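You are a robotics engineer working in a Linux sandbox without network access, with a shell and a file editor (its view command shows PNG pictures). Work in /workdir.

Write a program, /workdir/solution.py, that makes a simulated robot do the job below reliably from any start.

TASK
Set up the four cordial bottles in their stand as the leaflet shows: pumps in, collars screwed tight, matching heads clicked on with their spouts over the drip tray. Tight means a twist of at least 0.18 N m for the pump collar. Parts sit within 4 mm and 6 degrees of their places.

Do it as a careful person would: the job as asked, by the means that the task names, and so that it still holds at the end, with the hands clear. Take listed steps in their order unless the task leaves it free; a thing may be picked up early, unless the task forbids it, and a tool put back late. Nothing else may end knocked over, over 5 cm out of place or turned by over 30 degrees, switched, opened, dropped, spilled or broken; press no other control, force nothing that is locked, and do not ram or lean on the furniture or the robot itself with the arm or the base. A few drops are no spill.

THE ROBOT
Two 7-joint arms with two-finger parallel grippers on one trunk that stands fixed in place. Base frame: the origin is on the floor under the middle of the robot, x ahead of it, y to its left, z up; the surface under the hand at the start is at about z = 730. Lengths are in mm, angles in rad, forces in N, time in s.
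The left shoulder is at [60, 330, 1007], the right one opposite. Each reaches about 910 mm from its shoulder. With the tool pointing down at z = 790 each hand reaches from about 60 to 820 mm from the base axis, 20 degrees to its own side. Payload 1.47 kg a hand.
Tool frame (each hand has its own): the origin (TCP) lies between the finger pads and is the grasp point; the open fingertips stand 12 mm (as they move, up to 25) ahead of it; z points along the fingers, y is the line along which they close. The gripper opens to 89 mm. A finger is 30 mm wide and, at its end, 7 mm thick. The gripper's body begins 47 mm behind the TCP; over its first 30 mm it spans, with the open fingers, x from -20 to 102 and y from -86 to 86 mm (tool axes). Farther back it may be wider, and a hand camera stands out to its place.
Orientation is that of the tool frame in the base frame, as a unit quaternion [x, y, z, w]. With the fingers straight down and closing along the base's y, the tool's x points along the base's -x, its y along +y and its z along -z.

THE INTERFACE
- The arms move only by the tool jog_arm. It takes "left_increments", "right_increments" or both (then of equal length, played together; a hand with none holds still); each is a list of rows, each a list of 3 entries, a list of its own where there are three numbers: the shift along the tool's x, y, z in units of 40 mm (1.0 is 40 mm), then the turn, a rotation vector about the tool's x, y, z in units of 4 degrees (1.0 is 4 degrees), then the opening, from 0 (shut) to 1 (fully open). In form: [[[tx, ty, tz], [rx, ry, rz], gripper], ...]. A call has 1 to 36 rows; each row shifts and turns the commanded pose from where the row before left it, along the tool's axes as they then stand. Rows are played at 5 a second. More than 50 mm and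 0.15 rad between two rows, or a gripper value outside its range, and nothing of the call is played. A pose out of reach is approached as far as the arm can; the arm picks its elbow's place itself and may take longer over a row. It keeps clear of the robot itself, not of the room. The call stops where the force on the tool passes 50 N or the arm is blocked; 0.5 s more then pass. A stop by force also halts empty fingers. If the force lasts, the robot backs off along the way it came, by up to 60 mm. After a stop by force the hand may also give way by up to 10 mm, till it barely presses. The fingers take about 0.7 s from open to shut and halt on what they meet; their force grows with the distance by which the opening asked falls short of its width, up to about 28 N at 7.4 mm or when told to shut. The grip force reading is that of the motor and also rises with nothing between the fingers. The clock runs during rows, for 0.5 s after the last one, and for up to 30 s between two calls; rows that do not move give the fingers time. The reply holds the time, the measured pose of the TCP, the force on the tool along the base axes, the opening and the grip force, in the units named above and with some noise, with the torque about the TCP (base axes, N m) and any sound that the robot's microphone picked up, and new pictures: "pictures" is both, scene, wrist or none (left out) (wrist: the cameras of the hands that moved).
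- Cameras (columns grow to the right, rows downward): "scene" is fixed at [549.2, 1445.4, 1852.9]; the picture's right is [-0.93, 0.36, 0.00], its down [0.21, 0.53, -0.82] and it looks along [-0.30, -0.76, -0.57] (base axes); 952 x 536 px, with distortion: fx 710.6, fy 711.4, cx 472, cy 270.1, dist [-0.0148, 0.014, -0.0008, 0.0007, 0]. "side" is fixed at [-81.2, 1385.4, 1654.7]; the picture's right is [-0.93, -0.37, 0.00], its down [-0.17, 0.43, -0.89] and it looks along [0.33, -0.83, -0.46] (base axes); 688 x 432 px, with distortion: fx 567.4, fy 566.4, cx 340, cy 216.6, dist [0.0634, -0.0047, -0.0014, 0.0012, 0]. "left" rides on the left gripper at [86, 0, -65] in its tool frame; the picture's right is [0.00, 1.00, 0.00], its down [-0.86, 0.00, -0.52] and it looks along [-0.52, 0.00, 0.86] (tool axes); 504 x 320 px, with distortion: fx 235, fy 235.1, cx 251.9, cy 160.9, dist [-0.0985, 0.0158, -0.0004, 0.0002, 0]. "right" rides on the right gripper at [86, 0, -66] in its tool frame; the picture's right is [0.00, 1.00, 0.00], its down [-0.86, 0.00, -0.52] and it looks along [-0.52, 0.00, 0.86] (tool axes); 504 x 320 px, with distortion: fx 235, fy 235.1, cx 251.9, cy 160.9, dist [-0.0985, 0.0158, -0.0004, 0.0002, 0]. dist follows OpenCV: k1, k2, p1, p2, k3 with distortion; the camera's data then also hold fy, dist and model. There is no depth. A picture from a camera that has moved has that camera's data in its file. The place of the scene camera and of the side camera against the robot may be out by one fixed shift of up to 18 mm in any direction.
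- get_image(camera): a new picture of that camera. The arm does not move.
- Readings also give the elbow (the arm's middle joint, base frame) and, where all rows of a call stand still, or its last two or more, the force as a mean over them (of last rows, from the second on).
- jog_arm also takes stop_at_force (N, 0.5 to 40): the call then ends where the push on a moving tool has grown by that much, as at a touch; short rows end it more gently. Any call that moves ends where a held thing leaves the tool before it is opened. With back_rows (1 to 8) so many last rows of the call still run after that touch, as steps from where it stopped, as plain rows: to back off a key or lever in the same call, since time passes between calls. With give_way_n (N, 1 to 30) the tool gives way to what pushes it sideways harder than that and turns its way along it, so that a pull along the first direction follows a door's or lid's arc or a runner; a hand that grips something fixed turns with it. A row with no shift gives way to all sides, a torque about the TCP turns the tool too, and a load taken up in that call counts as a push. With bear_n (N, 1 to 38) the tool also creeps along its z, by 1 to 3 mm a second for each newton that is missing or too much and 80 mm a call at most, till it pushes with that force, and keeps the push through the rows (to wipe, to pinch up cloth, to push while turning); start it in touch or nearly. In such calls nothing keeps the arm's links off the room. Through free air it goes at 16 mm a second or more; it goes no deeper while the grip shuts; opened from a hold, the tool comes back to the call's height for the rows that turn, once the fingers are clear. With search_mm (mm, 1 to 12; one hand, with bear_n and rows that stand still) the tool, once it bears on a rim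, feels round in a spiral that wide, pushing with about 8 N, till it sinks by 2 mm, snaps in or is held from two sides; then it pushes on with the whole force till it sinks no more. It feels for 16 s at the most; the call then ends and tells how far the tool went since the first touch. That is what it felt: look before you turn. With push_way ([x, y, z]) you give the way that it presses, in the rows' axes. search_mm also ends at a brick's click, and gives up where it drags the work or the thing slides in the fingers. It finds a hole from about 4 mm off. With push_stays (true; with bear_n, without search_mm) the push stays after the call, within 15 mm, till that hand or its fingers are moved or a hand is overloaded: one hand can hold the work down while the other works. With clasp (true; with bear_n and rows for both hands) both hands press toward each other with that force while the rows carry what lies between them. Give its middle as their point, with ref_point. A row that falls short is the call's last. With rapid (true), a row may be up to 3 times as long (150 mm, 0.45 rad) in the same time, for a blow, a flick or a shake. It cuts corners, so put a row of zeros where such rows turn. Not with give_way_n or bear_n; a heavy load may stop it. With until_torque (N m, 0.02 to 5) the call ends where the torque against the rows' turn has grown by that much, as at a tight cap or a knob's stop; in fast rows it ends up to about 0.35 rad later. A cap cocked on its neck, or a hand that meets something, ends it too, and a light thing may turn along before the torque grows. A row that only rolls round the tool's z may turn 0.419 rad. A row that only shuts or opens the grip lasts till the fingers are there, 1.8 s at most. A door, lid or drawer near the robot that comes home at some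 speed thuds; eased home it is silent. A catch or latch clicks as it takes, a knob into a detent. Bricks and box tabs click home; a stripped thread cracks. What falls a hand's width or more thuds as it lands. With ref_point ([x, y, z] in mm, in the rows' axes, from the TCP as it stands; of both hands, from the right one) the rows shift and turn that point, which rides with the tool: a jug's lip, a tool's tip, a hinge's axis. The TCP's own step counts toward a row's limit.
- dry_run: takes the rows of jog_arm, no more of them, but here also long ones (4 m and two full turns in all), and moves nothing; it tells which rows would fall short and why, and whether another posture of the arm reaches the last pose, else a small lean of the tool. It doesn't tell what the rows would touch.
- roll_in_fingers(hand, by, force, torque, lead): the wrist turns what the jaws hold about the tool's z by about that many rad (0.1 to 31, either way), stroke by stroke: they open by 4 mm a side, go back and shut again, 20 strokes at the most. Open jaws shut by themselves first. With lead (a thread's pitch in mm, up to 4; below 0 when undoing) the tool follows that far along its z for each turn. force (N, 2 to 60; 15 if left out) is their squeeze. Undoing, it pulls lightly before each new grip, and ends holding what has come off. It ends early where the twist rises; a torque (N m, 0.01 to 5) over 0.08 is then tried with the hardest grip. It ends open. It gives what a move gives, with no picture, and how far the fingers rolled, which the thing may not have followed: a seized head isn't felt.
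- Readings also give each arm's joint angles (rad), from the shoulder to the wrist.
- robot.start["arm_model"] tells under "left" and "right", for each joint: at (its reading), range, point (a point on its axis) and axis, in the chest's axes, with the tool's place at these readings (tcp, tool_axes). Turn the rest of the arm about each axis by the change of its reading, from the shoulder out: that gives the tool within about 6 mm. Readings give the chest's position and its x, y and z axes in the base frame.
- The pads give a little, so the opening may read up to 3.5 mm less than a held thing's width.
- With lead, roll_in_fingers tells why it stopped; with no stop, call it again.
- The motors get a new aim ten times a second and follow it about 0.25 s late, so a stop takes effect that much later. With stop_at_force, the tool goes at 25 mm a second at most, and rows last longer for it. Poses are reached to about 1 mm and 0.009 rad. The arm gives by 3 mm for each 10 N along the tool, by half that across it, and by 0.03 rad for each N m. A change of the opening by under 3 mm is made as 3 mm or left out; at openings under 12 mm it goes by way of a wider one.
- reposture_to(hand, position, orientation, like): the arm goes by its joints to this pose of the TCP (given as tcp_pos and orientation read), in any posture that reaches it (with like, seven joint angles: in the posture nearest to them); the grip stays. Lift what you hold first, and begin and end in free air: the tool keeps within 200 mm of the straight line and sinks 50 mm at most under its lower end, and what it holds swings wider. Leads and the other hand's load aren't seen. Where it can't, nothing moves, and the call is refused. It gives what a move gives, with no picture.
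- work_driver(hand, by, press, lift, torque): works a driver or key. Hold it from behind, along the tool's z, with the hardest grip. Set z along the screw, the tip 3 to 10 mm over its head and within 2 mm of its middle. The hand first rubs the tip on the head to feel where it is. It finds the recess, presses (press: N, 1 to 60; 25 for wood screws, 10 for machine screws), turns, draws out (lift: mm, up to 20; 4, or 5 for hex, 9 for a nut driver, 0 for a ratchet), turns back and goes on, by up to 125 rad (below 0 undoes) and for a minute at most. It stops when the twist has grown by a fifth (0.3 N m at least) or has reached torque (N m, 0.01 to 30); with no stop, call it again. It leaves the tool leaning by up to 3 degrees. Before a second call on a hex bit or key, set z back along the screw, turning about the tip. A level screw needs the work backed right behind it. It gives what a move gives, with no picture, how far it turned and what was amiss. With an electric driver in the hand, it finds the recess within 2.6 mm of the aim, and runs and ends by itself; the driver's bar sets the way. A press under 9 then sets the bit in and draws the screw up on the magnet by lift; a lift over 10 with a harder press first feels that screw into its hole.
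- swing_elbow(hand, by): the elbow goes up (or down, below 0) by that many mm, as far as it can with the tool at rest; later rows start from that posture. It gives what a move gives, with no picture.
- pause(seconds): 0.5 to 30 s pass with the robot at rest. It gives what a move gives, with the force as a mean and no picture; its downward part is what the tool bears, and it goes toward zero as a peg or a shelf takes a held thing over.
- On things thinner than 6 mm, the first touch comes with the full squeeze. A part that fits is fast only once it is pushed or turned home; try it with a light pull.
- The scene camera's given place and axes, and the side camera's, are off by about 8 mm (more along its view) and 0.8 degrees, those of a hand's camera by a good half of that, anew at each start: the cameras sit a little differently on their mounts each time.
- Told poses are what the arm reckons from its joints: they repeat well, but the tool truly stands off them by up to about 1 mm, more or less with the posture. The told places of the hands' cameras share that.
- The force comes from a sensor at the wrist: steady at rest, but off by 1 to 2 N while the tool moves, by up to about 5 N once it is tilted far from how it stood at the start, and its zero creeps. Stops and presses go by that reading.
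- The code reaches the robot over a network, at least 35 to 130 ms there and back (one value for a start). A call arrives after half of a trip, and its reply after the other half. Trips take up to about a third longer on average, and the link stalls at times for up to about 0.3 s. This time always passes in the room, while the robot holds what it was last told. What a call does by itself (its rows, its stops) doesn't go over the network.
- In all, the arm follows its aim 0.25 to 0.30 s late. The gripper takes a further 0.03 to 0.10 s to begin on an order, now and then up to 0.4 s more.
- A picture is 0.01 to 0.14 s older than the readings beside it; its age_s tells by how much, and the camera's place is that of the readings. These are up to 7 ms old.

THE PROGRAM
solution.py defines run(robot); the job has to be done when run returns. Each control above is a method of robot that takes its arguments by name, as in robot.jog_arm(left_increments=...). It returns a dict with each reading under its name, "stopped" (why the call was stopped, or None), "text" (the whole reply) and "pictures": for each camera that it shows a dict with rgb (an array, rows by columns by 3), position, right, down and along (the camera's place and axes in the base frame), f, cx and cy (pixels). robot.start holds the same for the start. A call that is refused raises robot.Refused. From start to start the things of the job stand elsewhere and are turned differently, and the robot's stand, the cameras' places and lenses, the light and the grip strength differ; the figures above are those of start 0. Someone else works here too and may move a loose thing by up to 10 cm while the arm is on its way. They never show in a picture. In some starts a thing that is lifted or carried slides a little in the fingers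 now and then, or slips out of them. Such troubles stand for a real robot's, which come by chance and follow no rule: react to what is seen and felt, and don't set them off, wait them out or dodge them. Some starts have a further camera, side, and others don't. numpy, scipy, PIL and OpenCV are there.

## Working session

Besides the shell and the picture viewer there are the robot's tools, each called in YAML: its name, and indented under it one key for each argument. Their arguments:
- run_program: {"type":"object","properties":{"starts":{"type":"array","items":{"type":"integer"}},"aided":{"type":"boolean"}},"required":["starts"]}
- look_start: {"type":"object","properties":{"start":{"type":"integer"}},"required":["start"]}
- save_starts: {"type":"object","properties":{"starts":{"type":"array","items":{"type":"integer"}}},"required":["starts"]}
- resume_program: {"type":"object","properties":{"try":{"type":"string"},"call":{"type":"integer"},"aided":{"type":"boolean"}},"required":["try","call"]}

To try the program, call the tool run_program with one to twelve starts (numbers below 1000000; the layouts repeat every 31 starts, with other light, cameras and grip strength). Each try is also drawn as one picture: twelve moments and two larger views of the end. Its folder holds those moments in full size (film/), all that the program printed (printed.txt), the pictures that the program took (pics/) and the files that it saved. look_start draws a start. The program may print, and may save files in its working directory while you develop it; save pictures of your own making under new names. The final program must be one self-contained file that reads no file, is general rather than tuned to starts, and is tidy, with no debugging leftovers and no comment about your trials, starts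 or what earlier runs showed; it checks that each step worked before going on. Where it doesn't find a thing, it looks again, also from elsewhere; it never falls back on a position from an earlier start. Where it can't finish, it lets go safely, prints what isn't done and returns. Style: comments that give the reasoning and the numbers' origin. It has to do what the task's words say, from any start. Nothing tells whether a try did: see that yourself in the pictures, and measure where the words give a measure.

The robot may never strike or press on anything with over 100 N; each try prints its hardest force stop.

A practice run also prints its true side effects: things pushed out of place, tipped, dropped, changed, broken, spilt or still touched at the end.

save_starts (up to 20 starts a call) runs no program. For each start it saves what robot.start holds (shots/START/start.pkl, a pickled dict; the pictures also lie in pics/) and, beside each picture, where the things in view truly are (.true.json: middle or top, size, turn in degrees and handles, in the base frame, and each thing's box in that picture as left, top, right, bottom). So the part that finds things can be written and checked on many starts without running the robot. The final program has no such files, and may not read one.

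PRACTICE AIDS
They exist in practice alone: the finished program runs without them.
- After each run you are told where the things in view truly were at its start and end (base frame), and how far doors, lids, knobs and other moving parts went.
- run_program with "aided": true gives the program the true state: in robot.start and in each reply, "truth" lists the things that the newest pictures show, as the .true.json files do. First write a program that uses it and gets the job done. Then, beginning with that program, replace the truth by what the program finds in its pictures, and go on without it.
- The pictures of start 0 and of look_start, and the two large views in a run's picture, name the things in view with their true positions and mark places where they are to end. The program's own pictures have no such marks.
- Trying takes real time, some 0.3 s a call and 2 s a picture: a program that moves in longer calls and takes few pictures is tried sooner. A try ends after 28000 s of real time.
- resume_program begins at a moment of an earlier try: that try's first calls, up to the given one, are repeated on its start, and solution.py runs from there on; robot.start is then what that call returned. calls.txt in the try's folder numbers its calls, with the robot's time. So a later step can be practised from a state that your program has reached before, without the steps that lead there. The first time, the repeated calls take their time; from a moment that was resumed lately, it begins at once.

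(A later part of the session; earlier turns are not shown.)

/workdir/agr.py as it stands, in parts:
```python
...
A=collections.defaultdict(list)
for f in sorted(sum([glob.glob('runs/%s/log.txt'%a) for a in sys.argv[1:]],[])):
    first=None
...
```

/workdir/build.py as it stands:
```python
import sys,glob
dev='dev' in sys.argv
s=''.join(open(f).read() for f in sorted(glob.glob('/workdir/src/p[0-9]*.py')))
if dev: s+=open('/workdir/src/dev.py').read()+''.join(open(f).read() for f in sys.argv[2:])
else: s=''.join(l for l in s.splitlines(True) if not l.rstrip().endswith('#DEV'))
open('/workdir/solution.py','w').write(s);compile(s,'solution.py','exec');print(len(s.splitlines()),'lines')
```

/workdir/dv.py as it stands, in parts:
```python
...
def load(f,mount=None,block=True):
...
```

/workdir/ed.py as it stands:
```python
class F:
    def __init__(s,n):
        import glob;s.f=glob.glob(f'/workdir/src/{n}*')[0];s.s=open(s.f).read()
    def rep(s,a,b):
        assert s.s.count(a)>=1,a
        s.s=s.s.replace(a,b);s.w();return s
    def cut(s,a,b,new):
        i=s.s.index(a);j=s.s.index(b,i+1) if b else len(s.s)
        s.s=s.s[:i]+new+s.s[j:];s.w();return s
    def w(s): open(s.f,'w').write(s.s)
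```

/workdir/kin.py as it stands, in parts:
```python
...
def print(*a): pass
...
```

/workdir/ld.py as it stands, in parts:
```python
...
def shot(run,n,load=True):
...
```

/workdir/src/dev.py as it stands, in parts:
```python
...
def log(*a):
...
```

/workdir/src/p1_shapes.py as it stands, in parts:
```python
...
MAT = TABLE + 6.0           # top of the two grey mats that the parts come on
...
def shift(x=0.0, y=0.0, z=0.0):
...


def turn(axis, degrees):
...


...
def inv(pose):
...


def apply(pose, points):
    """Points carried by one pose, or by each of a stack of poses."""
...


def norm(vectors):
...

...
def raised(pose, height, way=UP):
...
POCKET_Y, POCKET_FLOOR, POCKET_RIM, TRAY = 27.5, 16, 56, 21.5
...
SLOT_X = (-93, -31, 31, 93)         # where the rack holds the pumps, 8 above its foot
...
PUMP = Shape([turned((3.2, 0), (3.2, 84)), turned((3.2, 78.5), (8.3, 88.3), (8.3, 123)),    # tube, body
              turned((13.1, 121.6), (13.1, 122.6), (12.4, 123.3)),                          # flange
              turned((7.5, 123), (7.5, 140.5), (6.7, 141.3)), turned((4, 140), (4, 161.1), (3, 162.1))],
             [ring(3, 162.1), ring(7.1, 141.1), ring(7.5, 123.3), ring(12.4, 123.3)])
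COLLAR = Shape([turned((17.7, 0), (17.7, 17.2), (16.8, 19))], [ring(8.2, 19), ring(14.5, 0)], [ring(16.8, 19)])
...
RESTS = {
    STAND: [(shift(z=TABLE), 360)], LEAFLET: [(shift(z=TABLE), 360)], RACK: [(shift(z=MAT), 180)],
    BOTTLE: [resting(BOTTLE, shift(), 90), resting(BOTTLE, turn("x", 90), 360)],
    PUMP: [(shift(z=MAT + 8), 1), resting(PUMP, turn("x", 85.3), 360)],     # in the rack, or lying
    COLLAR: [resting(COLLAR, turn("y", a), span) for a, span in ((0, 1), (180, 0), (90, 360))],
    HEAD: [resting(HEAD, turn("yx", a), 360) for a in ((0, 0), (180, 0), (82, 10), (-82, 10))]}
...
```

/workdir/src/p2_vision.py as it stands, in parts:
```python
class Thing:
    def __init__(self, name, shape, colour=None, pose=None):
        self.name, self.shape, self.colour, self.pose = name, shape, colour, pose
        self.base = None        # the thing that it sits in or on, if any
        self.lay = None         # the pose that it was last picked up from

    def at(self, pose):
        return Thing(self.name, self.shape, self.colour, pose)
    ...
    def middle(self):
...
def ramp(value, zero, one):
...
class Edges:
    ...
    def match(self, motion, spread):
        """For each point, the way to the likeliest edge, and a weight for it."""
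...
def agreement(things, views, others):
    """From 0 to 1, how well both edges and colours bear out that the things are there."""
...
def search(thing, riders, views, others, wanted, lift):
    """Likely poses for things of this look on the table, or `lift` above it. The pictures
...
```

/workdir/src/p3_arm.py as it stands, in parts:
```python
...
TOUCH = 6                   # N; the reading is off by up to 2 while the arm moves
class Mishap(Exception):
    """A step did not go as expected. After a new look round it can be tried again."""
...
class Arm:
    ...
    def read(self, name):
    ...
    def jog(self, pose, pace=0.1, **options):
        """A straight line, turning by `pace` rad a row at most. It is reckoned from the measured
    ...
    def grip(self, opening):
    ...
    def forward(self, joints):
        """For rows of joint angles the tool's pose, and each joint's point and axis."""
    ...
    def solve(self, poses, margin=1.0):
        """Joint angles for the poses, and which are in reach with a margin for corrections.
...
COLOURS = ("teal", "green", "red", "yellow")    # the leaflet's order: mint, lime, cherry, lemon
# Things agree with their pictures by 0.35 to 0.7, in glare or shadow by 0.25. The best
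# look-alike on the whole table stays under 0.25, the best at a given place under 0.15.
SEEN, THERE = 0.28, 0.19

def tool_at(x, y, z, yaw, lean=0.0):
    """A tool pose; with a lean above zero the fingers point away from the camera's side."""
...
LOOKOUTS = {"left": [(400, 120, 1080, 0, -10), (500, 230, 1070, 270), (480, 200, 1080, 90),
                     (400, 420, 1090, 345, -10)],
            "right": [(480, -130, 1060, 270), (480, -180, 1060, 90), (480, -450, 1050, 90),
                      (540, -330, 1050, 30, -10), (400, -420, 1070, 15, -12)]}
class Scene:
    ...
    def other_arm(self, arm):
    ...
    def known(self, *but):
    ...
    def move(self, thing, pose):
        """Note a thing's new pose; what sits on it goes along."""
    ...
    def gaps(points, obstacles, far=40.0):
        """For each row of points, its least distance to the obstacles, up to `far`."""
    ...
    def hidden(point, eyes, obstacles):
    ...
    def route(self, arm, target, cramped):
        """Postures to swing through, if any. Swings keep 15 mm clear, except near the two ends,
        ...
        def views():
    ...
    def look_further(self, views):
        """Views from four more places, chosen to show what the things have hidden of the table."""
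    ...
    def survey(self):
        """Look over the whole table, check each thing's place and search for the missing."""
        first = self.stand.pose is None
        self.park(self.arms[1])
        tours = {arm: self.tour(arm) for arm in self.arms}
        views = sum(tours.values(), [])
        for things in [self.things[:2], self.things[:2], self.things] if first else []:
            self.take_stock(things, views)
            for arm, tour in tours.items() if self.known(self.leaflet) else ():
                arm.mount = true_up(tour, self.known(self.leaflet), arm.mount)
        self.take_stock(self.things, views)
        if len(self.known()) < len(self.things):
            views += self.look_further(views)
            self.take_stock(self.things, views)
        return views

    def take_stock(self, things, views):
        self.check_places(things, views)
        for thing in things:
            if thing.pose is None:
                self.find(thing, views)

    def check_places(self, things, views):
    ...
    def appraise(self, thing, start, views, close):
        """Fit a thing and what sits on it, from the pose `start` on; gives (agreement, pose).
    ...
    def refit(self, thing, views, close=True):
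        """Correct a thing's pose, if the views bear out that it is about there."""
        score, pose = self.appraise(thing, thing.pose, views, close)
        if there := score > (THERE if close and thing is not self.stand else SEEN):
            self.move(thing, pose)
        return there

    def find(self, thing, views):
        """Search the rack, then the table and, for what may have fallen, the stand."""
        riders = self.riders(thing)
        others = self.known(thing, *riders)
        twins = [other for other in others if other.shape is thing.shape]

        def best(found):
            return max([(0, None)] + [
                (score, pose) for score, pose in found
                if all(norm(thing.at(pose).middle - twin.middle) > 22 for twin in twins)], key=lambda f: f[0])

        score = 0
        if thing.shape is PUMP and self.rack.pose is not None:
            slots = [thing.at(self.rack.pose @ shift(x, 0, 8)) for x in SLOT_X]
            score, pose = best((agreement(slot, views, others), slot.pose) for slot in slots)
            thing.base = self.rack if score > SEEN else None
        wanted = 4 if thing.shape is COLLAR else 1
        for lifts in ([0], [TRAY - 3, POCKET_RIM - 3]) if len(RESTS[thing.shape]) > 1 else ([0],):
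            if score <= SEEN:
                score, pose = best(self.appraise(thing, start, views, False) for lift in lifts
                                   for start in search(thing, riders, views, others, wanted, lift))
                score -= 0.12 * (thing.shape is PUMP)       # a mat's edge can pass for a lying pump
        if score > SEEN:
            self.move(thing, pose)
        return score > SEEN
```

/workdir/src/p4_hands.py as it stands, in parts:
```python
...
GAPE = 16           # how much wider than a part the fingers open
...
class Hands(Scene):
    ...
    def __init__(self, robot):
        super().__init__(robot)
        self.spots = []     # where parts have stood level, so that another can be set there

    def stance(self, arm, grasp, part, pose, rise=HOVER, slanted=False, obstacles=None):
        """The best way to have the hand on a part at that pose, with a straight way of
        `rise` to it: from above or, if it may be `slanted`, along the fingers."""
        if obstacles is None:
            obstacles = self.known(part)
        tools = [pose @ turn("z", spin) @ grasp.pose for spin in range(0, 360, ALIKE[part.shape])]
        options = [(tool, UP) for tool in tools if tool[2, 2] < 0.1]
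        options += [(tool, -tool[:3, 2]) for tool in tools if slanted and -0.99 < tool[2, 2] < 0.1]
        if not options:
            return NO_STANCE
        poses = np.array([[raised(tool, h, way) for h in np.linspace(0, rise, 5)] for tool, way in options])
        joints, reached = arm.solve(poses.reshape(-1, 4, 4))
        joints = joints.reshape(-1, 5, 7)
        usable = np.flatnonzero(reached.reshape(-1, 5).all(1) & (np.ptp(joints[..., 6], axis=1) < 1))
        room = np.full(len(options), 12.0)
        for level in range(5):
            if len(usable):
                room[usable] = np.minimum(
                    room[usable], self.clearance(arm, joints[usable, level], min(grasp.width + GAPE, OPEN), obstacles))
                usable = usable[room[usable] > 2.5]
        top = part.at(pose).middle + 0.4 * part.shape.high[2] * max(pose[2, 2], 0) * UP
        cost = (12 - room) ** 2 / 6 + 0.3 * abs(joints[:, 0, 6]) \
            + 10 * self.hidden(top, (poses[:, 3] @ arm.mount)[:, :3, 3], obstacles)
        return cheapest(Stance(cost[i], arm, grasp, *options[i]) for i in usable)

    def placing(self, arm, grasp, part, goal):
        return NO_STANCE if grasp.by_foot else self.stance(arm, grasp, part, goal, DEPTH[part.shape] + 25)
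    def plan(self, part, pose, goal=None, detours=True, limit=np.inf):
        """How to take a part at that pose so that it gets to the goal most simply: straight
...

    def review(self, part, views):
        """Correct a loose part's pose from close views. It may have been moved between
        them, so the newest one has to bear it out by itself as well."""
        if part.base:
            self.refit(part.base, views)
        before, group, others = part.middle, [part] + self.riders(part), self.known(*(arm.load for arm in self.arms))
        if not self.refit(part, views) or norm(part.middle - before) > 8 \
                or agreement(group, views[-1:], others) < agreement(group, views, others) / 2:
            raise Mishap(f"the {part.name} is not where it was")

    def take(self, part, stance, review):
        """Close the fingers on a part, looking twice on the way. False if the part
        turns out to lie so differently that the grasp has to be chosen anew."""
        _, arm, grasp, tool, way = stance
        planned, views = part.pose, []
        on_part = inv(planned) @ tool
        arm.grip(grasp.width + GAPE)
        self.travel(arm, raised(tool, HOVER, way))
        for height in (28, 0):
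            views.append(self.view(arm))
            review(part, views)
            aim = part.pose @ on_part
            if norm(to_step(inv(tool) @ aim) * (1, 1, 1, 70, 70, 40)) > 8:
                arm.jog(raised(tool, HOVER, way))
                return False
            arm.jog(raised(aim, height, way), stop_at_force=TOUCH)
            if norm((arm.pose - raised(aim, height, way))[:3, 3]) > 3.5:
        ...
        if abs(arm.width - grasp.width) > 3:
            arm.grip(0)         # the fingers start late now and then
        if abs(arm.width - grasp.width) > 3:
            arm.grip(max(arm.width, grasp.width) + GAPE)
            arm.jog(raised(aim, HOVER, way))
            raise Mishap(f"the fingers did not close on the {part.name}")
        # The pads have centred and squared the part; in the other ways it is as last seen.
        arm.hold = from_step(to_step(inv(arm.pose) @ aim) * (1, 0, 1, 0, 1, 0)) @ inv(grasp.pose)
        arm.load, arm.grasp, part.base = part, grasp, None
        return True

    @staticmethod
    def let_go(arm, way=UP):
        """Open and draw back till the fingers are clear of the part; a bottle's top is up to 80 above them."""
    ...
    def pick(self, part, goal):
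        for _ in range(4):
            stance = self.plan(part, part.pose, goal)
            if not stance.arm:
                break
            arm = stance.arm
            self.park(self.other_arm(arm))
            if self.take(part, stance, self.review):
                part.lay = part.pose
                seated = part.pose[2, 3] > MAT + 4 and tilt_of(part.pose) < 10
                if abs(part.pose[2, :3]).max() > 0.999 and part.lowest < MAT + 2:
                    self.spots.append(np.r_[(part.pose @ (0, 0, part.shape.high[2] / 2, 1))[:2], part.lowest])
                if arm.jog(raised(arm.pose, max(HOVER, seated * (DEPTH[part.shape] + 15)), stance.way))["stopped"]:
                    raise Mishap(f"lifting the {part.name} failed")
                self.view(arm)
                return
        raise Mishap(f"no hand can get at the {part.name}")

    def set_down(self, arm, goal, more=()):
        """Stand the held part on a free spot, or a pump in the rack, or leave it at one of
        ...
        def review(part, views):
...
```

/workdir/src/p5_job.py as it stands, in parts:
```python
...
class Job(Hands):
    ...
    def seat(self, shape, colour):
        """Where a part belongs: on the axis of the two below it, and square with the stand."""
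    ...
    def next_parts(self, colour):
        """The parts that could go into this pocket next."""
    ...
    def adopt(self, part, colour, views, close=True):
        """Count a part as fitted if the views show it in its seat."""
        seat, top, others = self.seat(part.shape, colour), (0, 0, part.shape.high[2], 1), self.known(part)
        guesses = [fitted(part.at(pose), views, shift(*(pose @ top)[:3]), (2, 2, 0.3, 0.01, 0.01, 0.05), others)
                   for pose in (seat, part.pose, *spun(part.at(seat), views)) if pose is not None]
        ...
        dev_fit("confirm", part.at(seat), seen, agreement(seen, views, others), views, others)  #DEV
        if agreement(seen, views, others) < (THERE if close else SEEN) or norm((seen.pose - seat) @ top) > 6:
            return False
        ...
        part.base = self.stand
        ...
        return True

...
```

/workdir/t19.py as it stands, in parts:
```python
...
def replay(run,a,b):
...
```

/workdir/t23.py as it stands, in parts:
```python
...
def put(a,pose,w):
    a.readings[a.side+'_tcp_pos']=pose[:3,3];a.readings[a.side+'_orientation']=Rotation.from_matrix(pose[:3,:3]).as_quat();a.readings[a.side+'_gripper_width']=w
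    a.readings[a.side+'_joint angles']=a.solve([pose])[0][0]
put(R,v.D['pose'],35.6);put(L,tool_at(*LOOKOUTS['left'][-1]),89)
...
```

```bash
cd /workdir && cp -r src src_bak_023 && python3 - <<'E'
from ed import F
F('p1').rep('''        self.lay = None         # the pose that it was last picked up from
''','''        self.lay = None         # the pose that it was last picked up from
        self.missed_at = np.zeros(3)    # where a close look last failed to show it
''')
F('p3').rep('''# Things agree with their pictures by 0.35 to 0.7, in glare or shadow by 0.25. The best
# look-alike on the whole table stays under 0.25, the best at a given place under 0.15.
SEEN, THERE = 0.28, 0.19''','''# Things agree with their pictures by 0.35 to 0.7, in glare or shadow by 0.25. The best
# look-alike on the whole table stays under 0.25, the best at a given place under 0.15.
SEEN, FAINT, THERE = 0.28, 0.22, 0.19''').rep('''            views += self.look_further(views)
            self.take_stock(self.things, views)
''','''            views += self.look_further(views)
            self.take_stock(self.things, views, FAINT)      # a close look comes before any grasp
''').rep('''    def take_stock(self, things, views):''','''    def take_stock(self, things, views, least=SEEN):''').rep('''            if thing.pose is None:
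                self.find(thing, views)
''','''            if thing.pose is None:
                self.find(thing, views, least)
''').rep("(THERE if close and thing is not self.stand else SEEN)","(THERE if close else SEEN)").cut('''    def find(self, thing, views):''',None,'''    def find(self, thing, views, least=SEEN):
        """Search the rack, then the table and, for what may have fallen, the stand."""
        riders = self.riders(thing)
        others = self.known(thing, *riders)
        twins = [other for other in others if other.shape is thing.shape]

        def best(found):
            return max([(0, None)] + [
                (score, pose) for score, pose in found
                if score and all(norm(thing.at(pose).middle - twin.middle) > 22 for twin in twins)], key=lambda f: f[0])

        score, pose = 0, None
        if thing.shape is PUMP and self.rack.pose is not None:
            slots = [thing.at(self.rack.pose @ shift(x, 0, 8)) for x in SLOT_X]
            if (found := best((agreement(slot, views, others), slot.pose) for slot in slots))[0] > SEEN:
                (score, pose), thing.base = found, self.rack
        wanted = 4 if thing.shape is COLLAR else 1
        doubt = 0.1 * (thing.shape is PUMP)     # a mat's edge can pass for a lying pump
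        for lifts in ([0], [TRAY - 3, POCKET_RIM - 3]) if len(RESTS[thing.shape]) > 1 else ([0],):
            if score <= SEEN:
                starts = [start for lift in lifts for start in search(thing, riders, views, others, wanted, lift)]
                found = (self.appraise(thing, start, views, False) for start in starts)
                score, pose = best([(score, pose)] + [(merit - doubt, place) for merit, place in found])
        if score > least:
            self.move(thing, pose)
        return score > least
''')
F('p4').rep('''        self.spots = []     # where parts have stood level, so that another can be set there
''','''        self.spots = []     # where parts have stood level, so that another can be set there
        self.failed = []    # tool poses at which a grasp came to nothing; others are preferred
''').rep('''            + 10 * self.hidden(top, (poses[:, 3] @ arm.mount)[:, :3, 3], obstacles)
''','''            + 10 * self.hidden(top, (poses[:, 3] @ arm.mount)[:, :3, 3], obstacles)
        for tool in self.failed:
            cost += 8 * ramp(norm((poses[:, 0] - tool) @ (40, 0, -40, 1)), 40, 0)
''').cut('''    def review(self, part, views):''','''    def take(self''','''    def review(self, part, views):
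        """Correct a loose part's pose from close views. It may have been moved between them, so
        the newest one has to bear it out by itself as well. But glare can hide it close up:
        if a look round has found it again just where it was missed, it is there."""
        if part.base:
            self.refit(part.base, views)
        before, group, others = part.middle, [part] + self.riders(part), self.known(*(arm.load for arm in self.arms))
        missed = not self.refit(part, views) or norm(part.middle - before) > 8 \\
            or agreement(group, views[-1:], others) < agreement(group, views, others) / 2
        if missed and norm(part.missed_at - before) > 5:
            part.missed_at = before
            raise Mishap(f"the {part.name} is not where it was")

''').rep('''        on_part = inv(planned) @ tool
        arm.grip(grasp.width + GAPE)
''','''        on_part = inv(planned) @ tool
        self.failed.append(tool)
        arm.grip(grasp.width + GAPE)
''').rep('''        arm.load, arm.grasp, part.base = part, grasp, None
''','''        arm.load, arm.grasp, part.base = part, grasp, None
        self.failed.pop()
''').rep('''                part.lay = part.pose
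''','''                part.lay, tool, width = part.pose, arm.pose, arm.width
''').rep('''                    raise Mishap(f"lifting the {part.name} failed")
''','''                    raise Mishap(f"lifting the {part.name} failed")
                if abs(arm.width - width) > 1 and not seated:       # it hangs by an edge: back down with it
                    arm.jog(tool, stop_at_force=TOUCH / 2)
                    self.let_go(arm, stance.way)
                    raise Mishap(f"the {part.name} has slid in the fingers")
''')
E
python3 - <<'E'
# how much does the width change over the lift in ordinary picks?
import glob,re,numpy as np,collections
A=collections.defaultdict(list)
for f in sorted(glob.glob('/workdir/runs/0[12]*/log.txt')):
    if f<'/workdir/runs/017': continue
    L=open(f).read().split('\n');take=False
    for i,l in enumerate(L):
        if '] TAKE' in l: take=True
        if take and 'hold#' in l:
            take=False;w=[float(re.search(r' w ([\d.]+)',x)[1]) for x in L[i-6:i] if ']      .' in x][-3:]
            k=re.search(r'hold#\d+ (.*) change',l)[1].split()[-1];A[k].append(round(w[1]-w[0],1))
            if abs(w[1]-w[0])>0.6: print(f[14:-8],w,l[:150])
for k in A: print(k,collections.Counter(A[k]))
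E
```

```text
023_start203 [52.1, 50.8, 50.8] [210 532s]   hold#37 red bottle change [0.0 -0.0 0.0 | 0.0 0.0 0.0] vs nominal [0.1 -0.0 0.1 | -0.0 -0.1 -0.0] agr 0.06 ERR far
bottle Counter({0.0: 210, -0.5: 1, -0.3: 1, -1.3: 1})
pump Counter({0.0: 209})
collar Counter({0.0: 196})
head Counter({0.0: 195, 0.3: 1})Traceback (most recent call last):
  File "<stdin>", line 2, in <module>
  File "/workdir/ed.py", line 5, in rep
    assert s.s.count(a)>=1,a
           ^^^^^^^^^^^^^^^
AssertionError:         self.lay = None         # the pose that it was last picked up from
```

```bash
cd /workdir && grep -n "self.lay = None" src/*.py; diff -rq src src_bak_023; python3 - <<'E'
from ed import F
F('p2').rep('''        self.lay = None         # the pose that it was last picked up from
''','''        self.lay = None         # the pose that it was last picked up from
        self.missed_at = np.zeros(3)    # where a close look last failed to show it
''')
F('p3').rep('''SEEN, THERE = 0.28, 0.19''','''SEEN, FAINT, THERE = 0.28, 0.22, 0.19''').rep('''            views += self.look_further(views)
            self.take_stock(self.things, views)
''','''            views += self.look_further(views)
            self.take_stock(self.things, views, FAINT)      # a close look comes before any grasp
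''').rep('''    def take_stock(self, things, views):''','''    def take_stock(self, things, views, least=SEEN):''').rep('''            if thing.pose is None:
                self.find(thing, views)
''','''            if thing.pose is None:
                self.find(thing, views, least)
''').cut('''    def find(self, thing, views):''',None,'''    def find(self, thing, views, least=SEEN):
        """Search the rack, then the table and, for what may have fallen, the stand."""
        riders = self.riders(thing)
        others = self.known(thing, *riders)
        twins = [other.middle for other in others if other.shape is thing.shape]

        def best(found):
            return max(((score, pose) for score, pose in found
                        if all(norm(thing.at(pose).middle - twin) > 22 for twin in twins)),
                       key=lambda item: item[0], default=(0, shift()))

        score, pose = best([])
        if thing.shape is PUMP and self.rack.pose is not None:
            slots = [thing.at(self.rack.pose @ shift(x, 0, 8)) for x in SLOT_X]
            if (found := best((agreement(slot, views, others), slot.pose) for slot in slots))[0] > SEEN:
                (score, pose), thing.base = found, self.rack
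        wanted = 4 if thing.shape is COLLAR else 1
        doubt = 0.1 * (thing.shape is PUMP)     # a mat's edge can pass for a lying pump
        for lifts in ([0], [TRAY - 3, POCKET_RIM - 3]) if len(RESTS[thing.shape]) > 1 else ([0],):
            if score <= SEEN:
                starts = [start for lift in lifts for start in search(thing, riders, views, others, wanted, lift)]
                found = (self.appraise(thing, start, views, False) for start in starts)
                score, pose = best([(score, pose)] + [(merit - doubt, place) for merit, place in found])
        if score > least:
            self.move(thing, pose)
        return score > least
''')
F('p4').rep('''        self.spots = []     # where parts have stood level, so that another can be set there
''','''        self.spots = []     # where parts have stood level, so that another can be set there
        self.failed = []    # tool poses at which a grasp came to nothing; others are preferred
''').rep('''            + 10 * self.hidden(top, (poses[:, 3] @ arm.mount)[:, :3, 3], obstacles)
''','''            + 10 * self.hidden(top, (poses[:, 3] @ arm.mount)[:, :3, 3], obstacles)
        for tool in self.failed:
            cost += 8 * ramp(norm((poses[:, 0] - tool) @ (40, 0, -40, 1)), 40, 0)
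''').cut('''    def review(self, part, views):''','''    def take(self''','''    def review(self, part, views):
        """Correct a loose part's pose from close views. It may have been moved between them, so
        the newest one has to bear it out by itself as well. But glare can hide it close up:
        if a look round has found it again just where it was missed, it is there."""
        if part.base:
            self.refit(part.base, views)
        before, group, others = part.middle, [part] + self.riders(part), self.known(*(arm.load for arm in self.arms))
        missed = not self.refit(part, views) or norm(part.middle - before) > 8 \\
            or agreement(group, views[-1:], others) < agreement(group, views, others) / 2
        if missed and norm(part.missed_at - before) > 5:
            part.missed_at = before
            raise Mishap(f"the {part.name} is not where it was")

''').rep('''        on_part = inv(planned) @ tool
        arm.grip(grasp.width + GAPE)
''','''        on_part = inv(planned) @ tool
        self.failed.append(tool)
        arm.grip(grasp.width + GAPE)
''').rep('''        arm.load, arm.grasp, part.base = part, grasp, None
''','''        arm.load, arm.grasp, part.base = part, grasp, None
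        self.failed.pop()
''').rep('''                part.lay = part.pose
''','''                part.lay, tool, width = part.pose, arm.pose, arm.width
''').rep('''                    raise Mishap(f"lifting the {part.name} failed")
''','''                    raise Mishap(f"lifting the {part.name} failed")
                if abs(arm.width - width) > 1 and not seated:       # it hangs by an edge: back down with it
                    arm.jog(tool, stop_at_force=TOUCH / 2)
                    self.let_go(arm, stance.way)
                    raise Mishap(f"the {part.name} has slid in the fingers")
''')
E
python3 build.py dev; diff -rq src src_bak_023; python3 t19.py 021_start174 63 89 | grep green;  python3 t19.py 021_start160 165 191 | grep pump; python3 t19.py 021_start166 386 422 | grep collar; cat t3.py | head -50
```

```text
src/p2_vision.py:7:        self.lay = None         # the pose that it was last picked up from
1881 lines
Files src/p2_vision.py and src_bak_023/p2_vision.py differ
Files src/p3_arm.py and src_bak_023/p3_arm.py differ
Files src/p4_hands.py and src_bak_023/p4_hands.py differ
green bottle (490.7 88.5 786.1 y-0.9 t0.0) None
green head (328.1 -364.2 730.0 y177.0 t0.0) None
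pump rack (700.4 -185.3 736.0 y90.9 t0.0) None
pump (701.2 -216.3 744.0 y90.9 t0.0) pump rack
pump (702.4 -278.3 744.0 y90.9 t0.0) pump rack
pump (508.5 168.2 733.2 y170.3 t85.3) None
pump (700.4 -154.4 744.0 y90.9 t0.0) pump rack
collar (597.1 -88.3 736.0 y0.0 t0.0) None
collar (539.7 24.5 874.0 y-90.0 t0.0) stand
collar None None
collar (540.6 94.8 880.0 y-90.0 t0.0) stand
# offline survey test
from ld import *
import types
M=pickle.load(open('mounts.pkl','rb'))
def fake_scene(cls=Job,s=0):
    st=pickle.load(open(f'shots/{s%31}/start.pkl','rb'));return cls(types.SimpleNamespace(start=st,Refused=ValueError))
if __name__=='__main__':
  for s in map(int,sys.argv[1:]):
    t0=time.time();vs,T=survey(s);J=fake_scene(s=s)
    for a,c in zip(J.arms,'LR'): a.mount=M[s,c]
    J.park=lambda a:0;J.tour=lambda a:[v for v in vs if v.name[0]==a.side[0].upper()]
    J.survey();row=''
    for t in J.things:
        tr=[x for x in T if x.shape is t.shape and x.colour==t.colour]
        if t.pose is None: row+=' MISSING '+t.name;continue
        row+=' %s%d'%(t.name.split()[-1][0],100*agreement(t,vs,J.known(t)))
        if tr:
            x=min(tr,key=lambda x:norm(t.middle-x.middle));e=t.middle-x.middle
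            if x.tilt or tilt_of(t.pose)>1: row+='/t%d:%d'%(tilt_of(t.pose),x.tilt)
            if norm(e)>2.2 and not x.tilt: row+='!%s'%e.round(0)
    print(s,'%.0fs'%(time.time()-t0),row,flush=True);pickle.dump([t.pose for t in J.things],open(f'v/known{s}.pkl','wb'))
```

```bash
cd /workdir && python3 - <<'E'
from ed import F
F('p3').rep("(THERE if close and thing is not self.stand else SEEN)","(THERE if close else SEEN)")
import glob,cv2,numpy as np
ims=[]
for d in sorted(glob.glob('runs/023_*')+glob.glob('runs/020_*')):
    f=sorted(glob.glob(d+'/film/*'))[0];im=cv2.resize(cv2.imread(f),(476,268),interpolation=cv2.INTER_AREA);cv2.putText(im,d[-3:],(3,30),0,0.6,(0,255,255),2);ims.append(im)
cv2.imwrite('v/a.png',np.vstack([np.hstack(ims[i:i+4]) for i in range(0,24,4)]))
E
```

```text
(no output)
```

View /workdir/v/a.png

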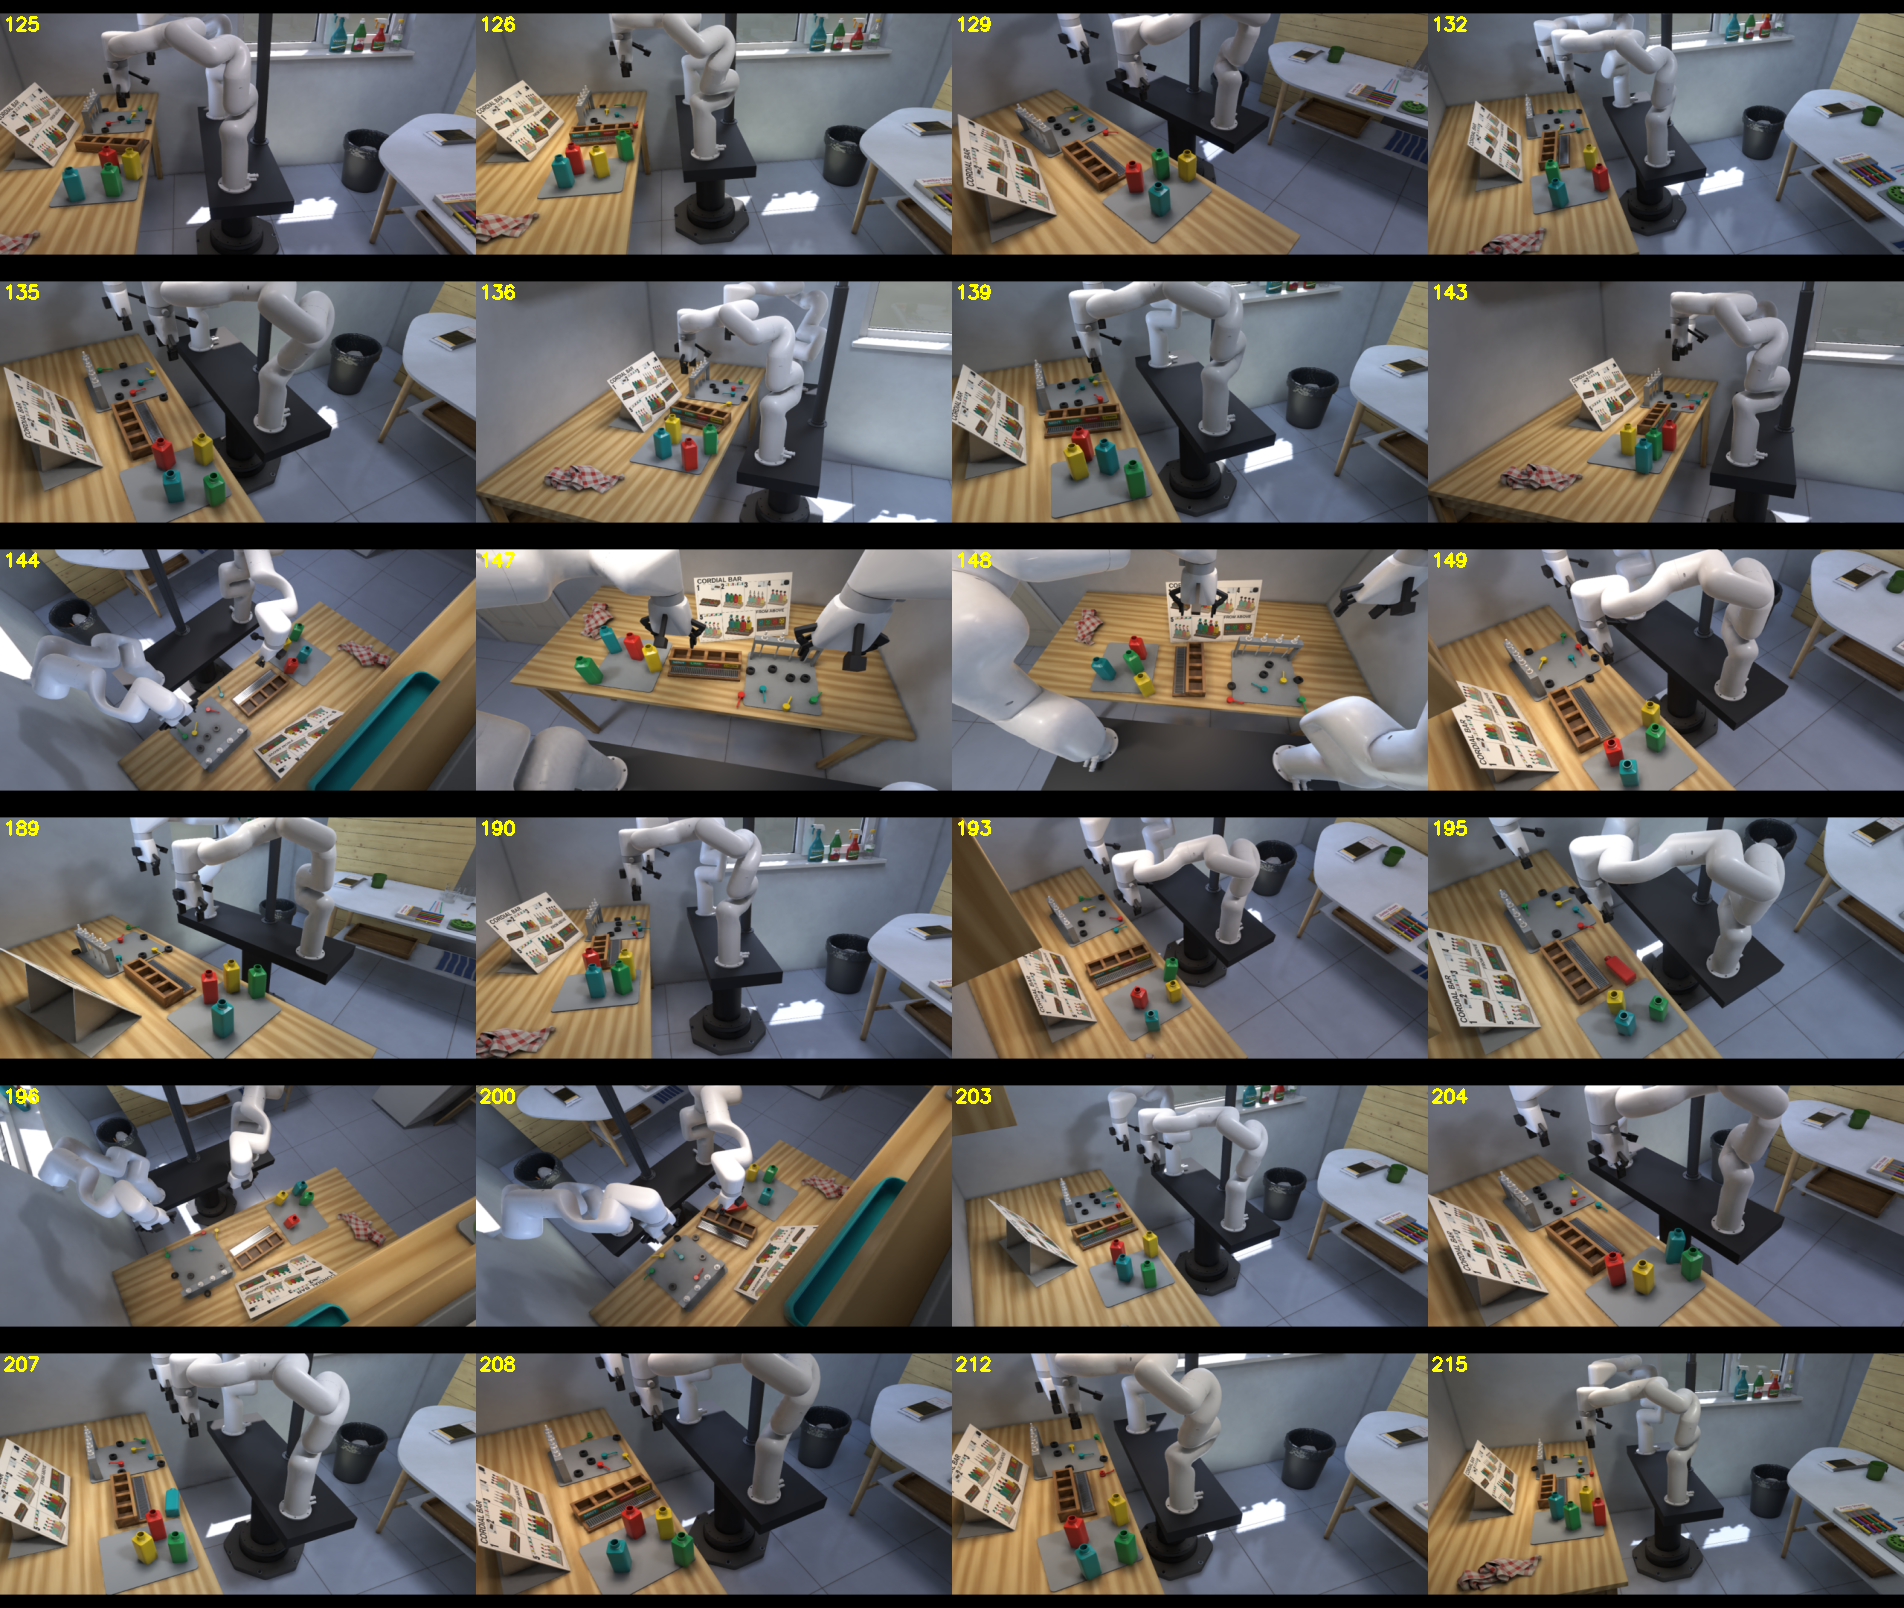

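```bash
cd /workdir && cat > t32.py <<'E'
# replay carries: heights along the route from the lift to the look at the seat
from t19 import *
import re,collections
def put(a,pose,w):
    a.readings[a.side+'_tcp_pos']=pose[:3,3];a.readings[a.side+'_orientation']=Rotation.from_matrix(pose[:3,:3]).as_quat();a.readings[a.side+'_gripper_width']=w
    a.readings[a.side+'_joint angles']=a.solve([pose])[0][0]
S=collections.defaultdict(list)
for run in sum([sorted(glob.glob('runs/'+a)) for a in sys.argv[2:]],[]):
    run=run[5:];L=[l for l in open('runs/%s/log.txt'%run) if ']      .' not in l]
    for i,l in enumerate(L):
        if 'PLACE' in l and 'hold#' in L[i-1] and 'hold#' in L[i+1]:
            a,b=[int(re.match(r'\[(\d+)',x)[1]) for x in (L[i-1],L[i+1])]
            J,vs=replay(run,a,a);v=vs[0];arm=J.arms[v.D['side']=='right'];o=J.other_arm(arm)
            put(arm,v.D['pose'],v.D['w']);put(o,tool_at(*LOOKOUTS[o.side][-1]),89);arm.load=J.things[v.D['load']];arm.load.base=None;arm.hold=inv(arm.pose)@arm.load.pose
            T=shot(run,b).D['pose'];t0=time.time();p=J.route(arm,T,False) or J.route(arm,T,True);dt=time.time()-t0
            if not p: print('NO ROUTE',run,a);continue
            q=np.vstack([np.linspace(x,y,12) for x,y in zip(p,p[1:])]);P=apply(arm.forward(q)[0]@arm.hold,arm.load.shape.points);m=P.mean(1);z=P[...,2].min(1)-MAT
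            d=norm(np.diff(m,axis=0));k=arm.load.name.split()[-1];S[k].append((len(p)-1,d.sum(),d@z[1:]/d.sum(),z.max(),z[-1],dt))
            if sys.argv[1]=='v': print(run,a,k,[(*np.int32(m[j,:2]).tolist(),int(z[j])) for j in [0]+list(range(11,len(q),12))])
for k in S: print(k,len(S[k]),'swings,len,meanh,maxh,endh,cpu',np.mean(S[k],0).round(1),np.max(S[k],0).round(1))
E
python3 t32.py v 023_start190 023_start200 | cut -c1-170; python3 t32.py n '023_*'
```

```text
023_start190 37 bottle [(589, 484, 63), (589, 484, 193), (598, 241, 198), (598, 241, 68)]
023_start190 59 bottle [(497, 479, 64), (497, 479, 194), (620, 163, 215), (620, 163, 155)]
023_start190 81 bottle [(621, 341, 64), (621, 341, 194), (625, 91, 214), (625, 91, 154)]
023_start190 103 bottle [(483, 381, 65), (483, 381, 195), (576, 51, 215), (629, 22, 155)]
023_start190 124 pump [(688, -88, 144), (688, -88, 204), (536, 250, 154)]
023_start190 148 pump [(680, -274, 143), (680, -274, 203), (548, 121, 212)]
023_start190 168 pump [(683, -213, 144), (683, -213, 204), (597, 81, 201)]
023_start190 188 pump [(684, -151, 144), (684, -151, 204), (602, 11, 201)]
023_start190 211 collar [(570, -154, 64), (526, -112, 194), (578, 250, 211)]
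023_start190 250 collar [(600, -91, 64), (600, -91, 194), (583, 180, 211)]
023_start190 288 collar [(571, -240, 65), (531, -196, 195), (577, 127, 195)]
023_start190 327 collar [(585, -330, 58), (585, -330, 188), (598, 11, 202)]
023_start190 366 head [(438, -125, 64), (438, -125, 194), (566, 239, 204)]
023_start190 407 head [(493, -314, 58), (493, -314, 188), (539, 166, 231)]
023_start190 449 head [(473, -60, 64), (473, -60, 194), (584, 99, 233)]
023_start190 499 head [(473, -205, 64), (473, -205, 194), (591, 30, 234)]
023_start200 37 bottle [(366, 383, 64), (366, 383, 194), (549, 78, 195), (549, 78, 65)]
023_start200 60 bottle [(418, 138, 58), (418, 138, 188), (425, 20, 215), (425, 20, 155)]
023_start200 85 bottle [(445, 441, 64), (445, 441, 194), (453, 52, 179)]
023_start200 107 bottle [(518, 300, 64), (518, 300, 194), (388, 34, 180)]
023_start200 130 pump [(599, -248, 145), (599, -248, 207), (540, 68, 179)]
023_start200 185 pump [(599, -186, 144), (599, -186, 204), (451, 64, 215)]
023_start200 205 pump [(599, -372, 144), (599, -372, 204), (375, 49, 215)]
023_start200 226 pump [(598, -310, 144), (598, -310, 204), (509, 85, 216)]
023_start200 249 collar [(499, -178, 64), (499, -178, 194), (535, 107, 208)]
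023_start200 288 collar [(500, -381, 65), (500, -381, 195), (411, 29, 217)]
023_start200 327 collar [(329, -186, 59), (329, -186, 189), (332, 68, 221)]
023_start200 367 collar [(399, -120, 57), (399, -120, 187), (477, 46, 213)]
023_start200 407 head [(337, -311, 64), (283, -193, 194), (566, 114, 201)]
023_start200 449 head [(370, -400, 65), (370, -400, 195), (441, 1, 211)]
023_start200 525 head [(524, -241, 56), (524, -241, 186), (555, 8, 212)]
023_start200 589 head [(506, 17, 252), (366, 50, 230)]
bottle 8 swings,len,meanh,maxh,endh,cpu [  2.8 499.6 177.6 208.9 139.1   0.2] [  3.  634.7 192.  219.8 180.    0.3]
pump 8 swings,len,meanh,maxh,endh,cpu [  2.  416.6 201.4 211.9 199.6   0.1] [  2.  556.  210.  217.2 216.2   0.2]
collar 8 swings,len,meanh,maxh,endh,cpu [  2.  450.6 185.6 214.1 210.3   0.1] [  2.  567.4 191.9 231.9 221.8   0.2]
head 8 swings,len,meanh,maxh,endh,cpu [  1.9 464.1 191.7 223.8 220.    0.1] [  2.  640.2 220.9 252.1 234.4   0.2]
bottle 43 swings,len,meanh,maxh,endh,cpu [  2.5 497.6 177.  209.  147.4   0.2] [  3.  661.5 202.4 255.2 197.4   0.3]
pump 40 swings,len,meanh,maxh,endh,cpu [  2.1 397.8 201.3 211.8 201.1   0.1] [  3.  556.  212.6 224.4 221.9   0.1]
collar 40 swings,len,meanh,maxh,endh,cpu [  2.1 486.6 188.4 220.2 210.7   0.2] [  3.  748.9 214.8 276.7 231.7   0.4]
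head 40 swings,len,meanh,maxh,endh,cpu [  2.  462.8 195.7 233.5 219.4   0.2] [  3.  703.1 255.  329.  237.1   0.4]
```

```bash
cd /workdir && python3 - <<'E'
from ed import F
F('p3').rep("(60, 130, 220)","(60, 100, 130, 170, 220)")
E
cat > t33.py <<'E'
# where can a dropped part be taken up again?  t33.py run kind n out
from t19 import *
import re
run,kind,N=sys.argv[1],sys.argv[2],int(sys.argv[3])
L=[l for l in open('runs/%s/log.txt'%run) if re.search(r'refit#\d+ (\w+ )?%s '%kind,l)];n=int(re.match(r'\[(\d+)',L[0])[1])
J,vs=replay(run,n,n);colour=next(c for c in COLOURS if J.next_parts(c)[0].name.endswith(kind));part=J.next_parts(colour)[0];part.base=None
rng=np.random.default_rng(1);im=np.full((560,900,3),255,np.uint8)
px=lambda p:np.int32(np.c_[450-p[:,1],830-p[:,0]])
def dr(t,c,th):
    for s in t.shape.solids: cv2.polylines(im,[cv2.convexHull(px(apply(t.pose,s.points)))],True,c,th)
for t in J.known(part): dr(t,(120,120,120),1)
R=collections.Counter();t0=time.time()
while sum(R.values())<N:
    k=rng.integers(len(RESTS[part.shape])) if kind!='pump' else 1
    p=(J.stand.pose@np.r_[rng.uniform(-260,260),rng.uniform(-150,150),0,1])[:2];t=part.at(turn('z',rng.uniform(0,360))@RESTS[part.shape][k][0]);t.pose=shift(*(p-t.middle[:2]),-3)@t.pose
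    loc=apply(inv(J.stand.pose),t.middle[None])[0]
    if abs(loc[0])<135 and -62<loc[1]<-15: t.pose=raised(t.pose,TRAY)
    if J.gaps(apply(t.pose,t.shape.skin)[None],J.known(part))[0]<0.5 or p[0]<J.rack.pose[0,3]-280: continue
    s=J.plan(part,t.pose,J.seat(part.shape,colour));R[k,bool(s.arm)]+=1;dr(t,(0,160,0) if s.arm else (0,0,255),1)
    cv2.putText(im,str(k),tuple(px(t.middle[None])[0].tolist()),0,0.4,(0,0,0))
print(run,kind,sorted((int(k),ok,v) for (k,ok),v in R.items()),time.time()-t0);cv2.imwrite(sys.argv[4],im)
E
(python3 t33.py 023_start190 collar 60 v/1.png; python3 t33.py 023_start190 pump 30 v/3.png) & (python3 t33.py 023_start190 head 60 v/2.png;python3 t33.py 023_start190 bottle 30 v/4.png); wait; python3 -c "
import cv2,numpy as np;I=[cv2.imread('v/%d.png'%i) for i in (1,2,3,4)];cv2.imwrite('v/a.png',np.vstack([np.hstack(I[:2]),np.hstack(I[2:])]))"
```

```text
Traceback (most recent call last):
  File "/workdir/t33.py", line 19, in <module>
    s=J.plan(part,t.pose,J.seat(part.shape,colour));R[k,bool(s.arm)]+=1;dr(t,(0,160,0) if s.arm else (0,0,255),1)
  File "<string>", line 99, in plan
  File "<string>", line 82, in stance
ValueError: matmul: Input operand 1 does not have enough dimensions (has 0, gufunc core with signature (n?,k),(k,m?)->(n?,m?) requires 1)
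Traceback (most recent call last):
  File "/workdir/t33.py", line 19, in <module>
    s=J.plan(part,t.pose,J.seat(part.shape,colour));R[k,bool(s.arm)]+=1;dr(t,(0,160,0) if s.arm else (0,0,255),1)
  File "<string>", line 99, in plan
  File "<string>", line 82, in stance
ValueError: matmul: Input operand 1 does not have enough dimensions (has 0, gufunc core with signature (n?,k),(k,m?)->(n?,m?) requires 1)
Traceback (most recent call last):
  File "/workdir/t33.py", line 19, in <module>
    s=J.plan(part,t.pose,J.seat(part.shape,colour));R[k,bool(s.arm)]+=1;dr(t,(0,160,0) if s.arm else (0,0,255),1)
  File "<string>", line 99, in plan
  File "<string>", line 82, in stance
ValueError: matmul: Input operand 1 does not have enough dimensions (has 0, gufunc core with signature (n?,k),(k,m?)->(n?,m?) requires 1)
Traceback (most recent call last):
  File "/workdir/t33.py", line 19, in <module>
    s=J.plan(part,t.pose,J.seat(part.shape,colour));R[k,bool(s.arm)]+=1;dr(t,(0,160,0) if s.arm else (0,0,255),1)
  File "<string>", line 99, in plan
  File "<string>", line 82, in stance
ValueError: matmul: Input operand 1 does not have enough dimensions (has 0, gufunc core with signature (n?,k),(k,m?)->(n?,m?) requires 1)
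[ WARN:0@0.007] global loadsave.cpp:275 findDecoder imread_('v/1.png'): can't open/read file: check file path/integrity
[ WARN:0@0.007] global loadsave.cpp:275 findDecoder imread_('v/2.png'): can't open/read file: check file path/integrity
[ WARN:0@0.007] global loadsave.cpp:275 findDecoder imread_('v/3.png'): can't open/read file: check file path/integrity
[ WARN:0@0.007] global loadsave.cpp:275 findDecoder imread_('v/4.png'): can't open/read file: check file path/integrity
Traceback (most recent call last):
  File "<string>", line 2, in <module>
    import cv2,numpy as np;I=[cv2.imread('v/%d.png'%i) for i in (1,2,3,4)];cv2.imwrite('v/a.png',np.vstack([np.hstack(I[:2]),np.hstack(I[2:])]))
                                                                           ~~~~~~~~~~~^^^^^^^^^^^^^^^^^^^^^^^^^^^^^^^^^^^^^^^^^^^^^^^^^^^^^^^^^^
cv2.error: OpenCV(4.12.0) :-1: error: (-5:Bad argument) in function 'imwrite'
> Overload resolution failed:
>  - img data type = object is not supported
>  - Expected Ptr<cv::UMat> for argument 'img'
```

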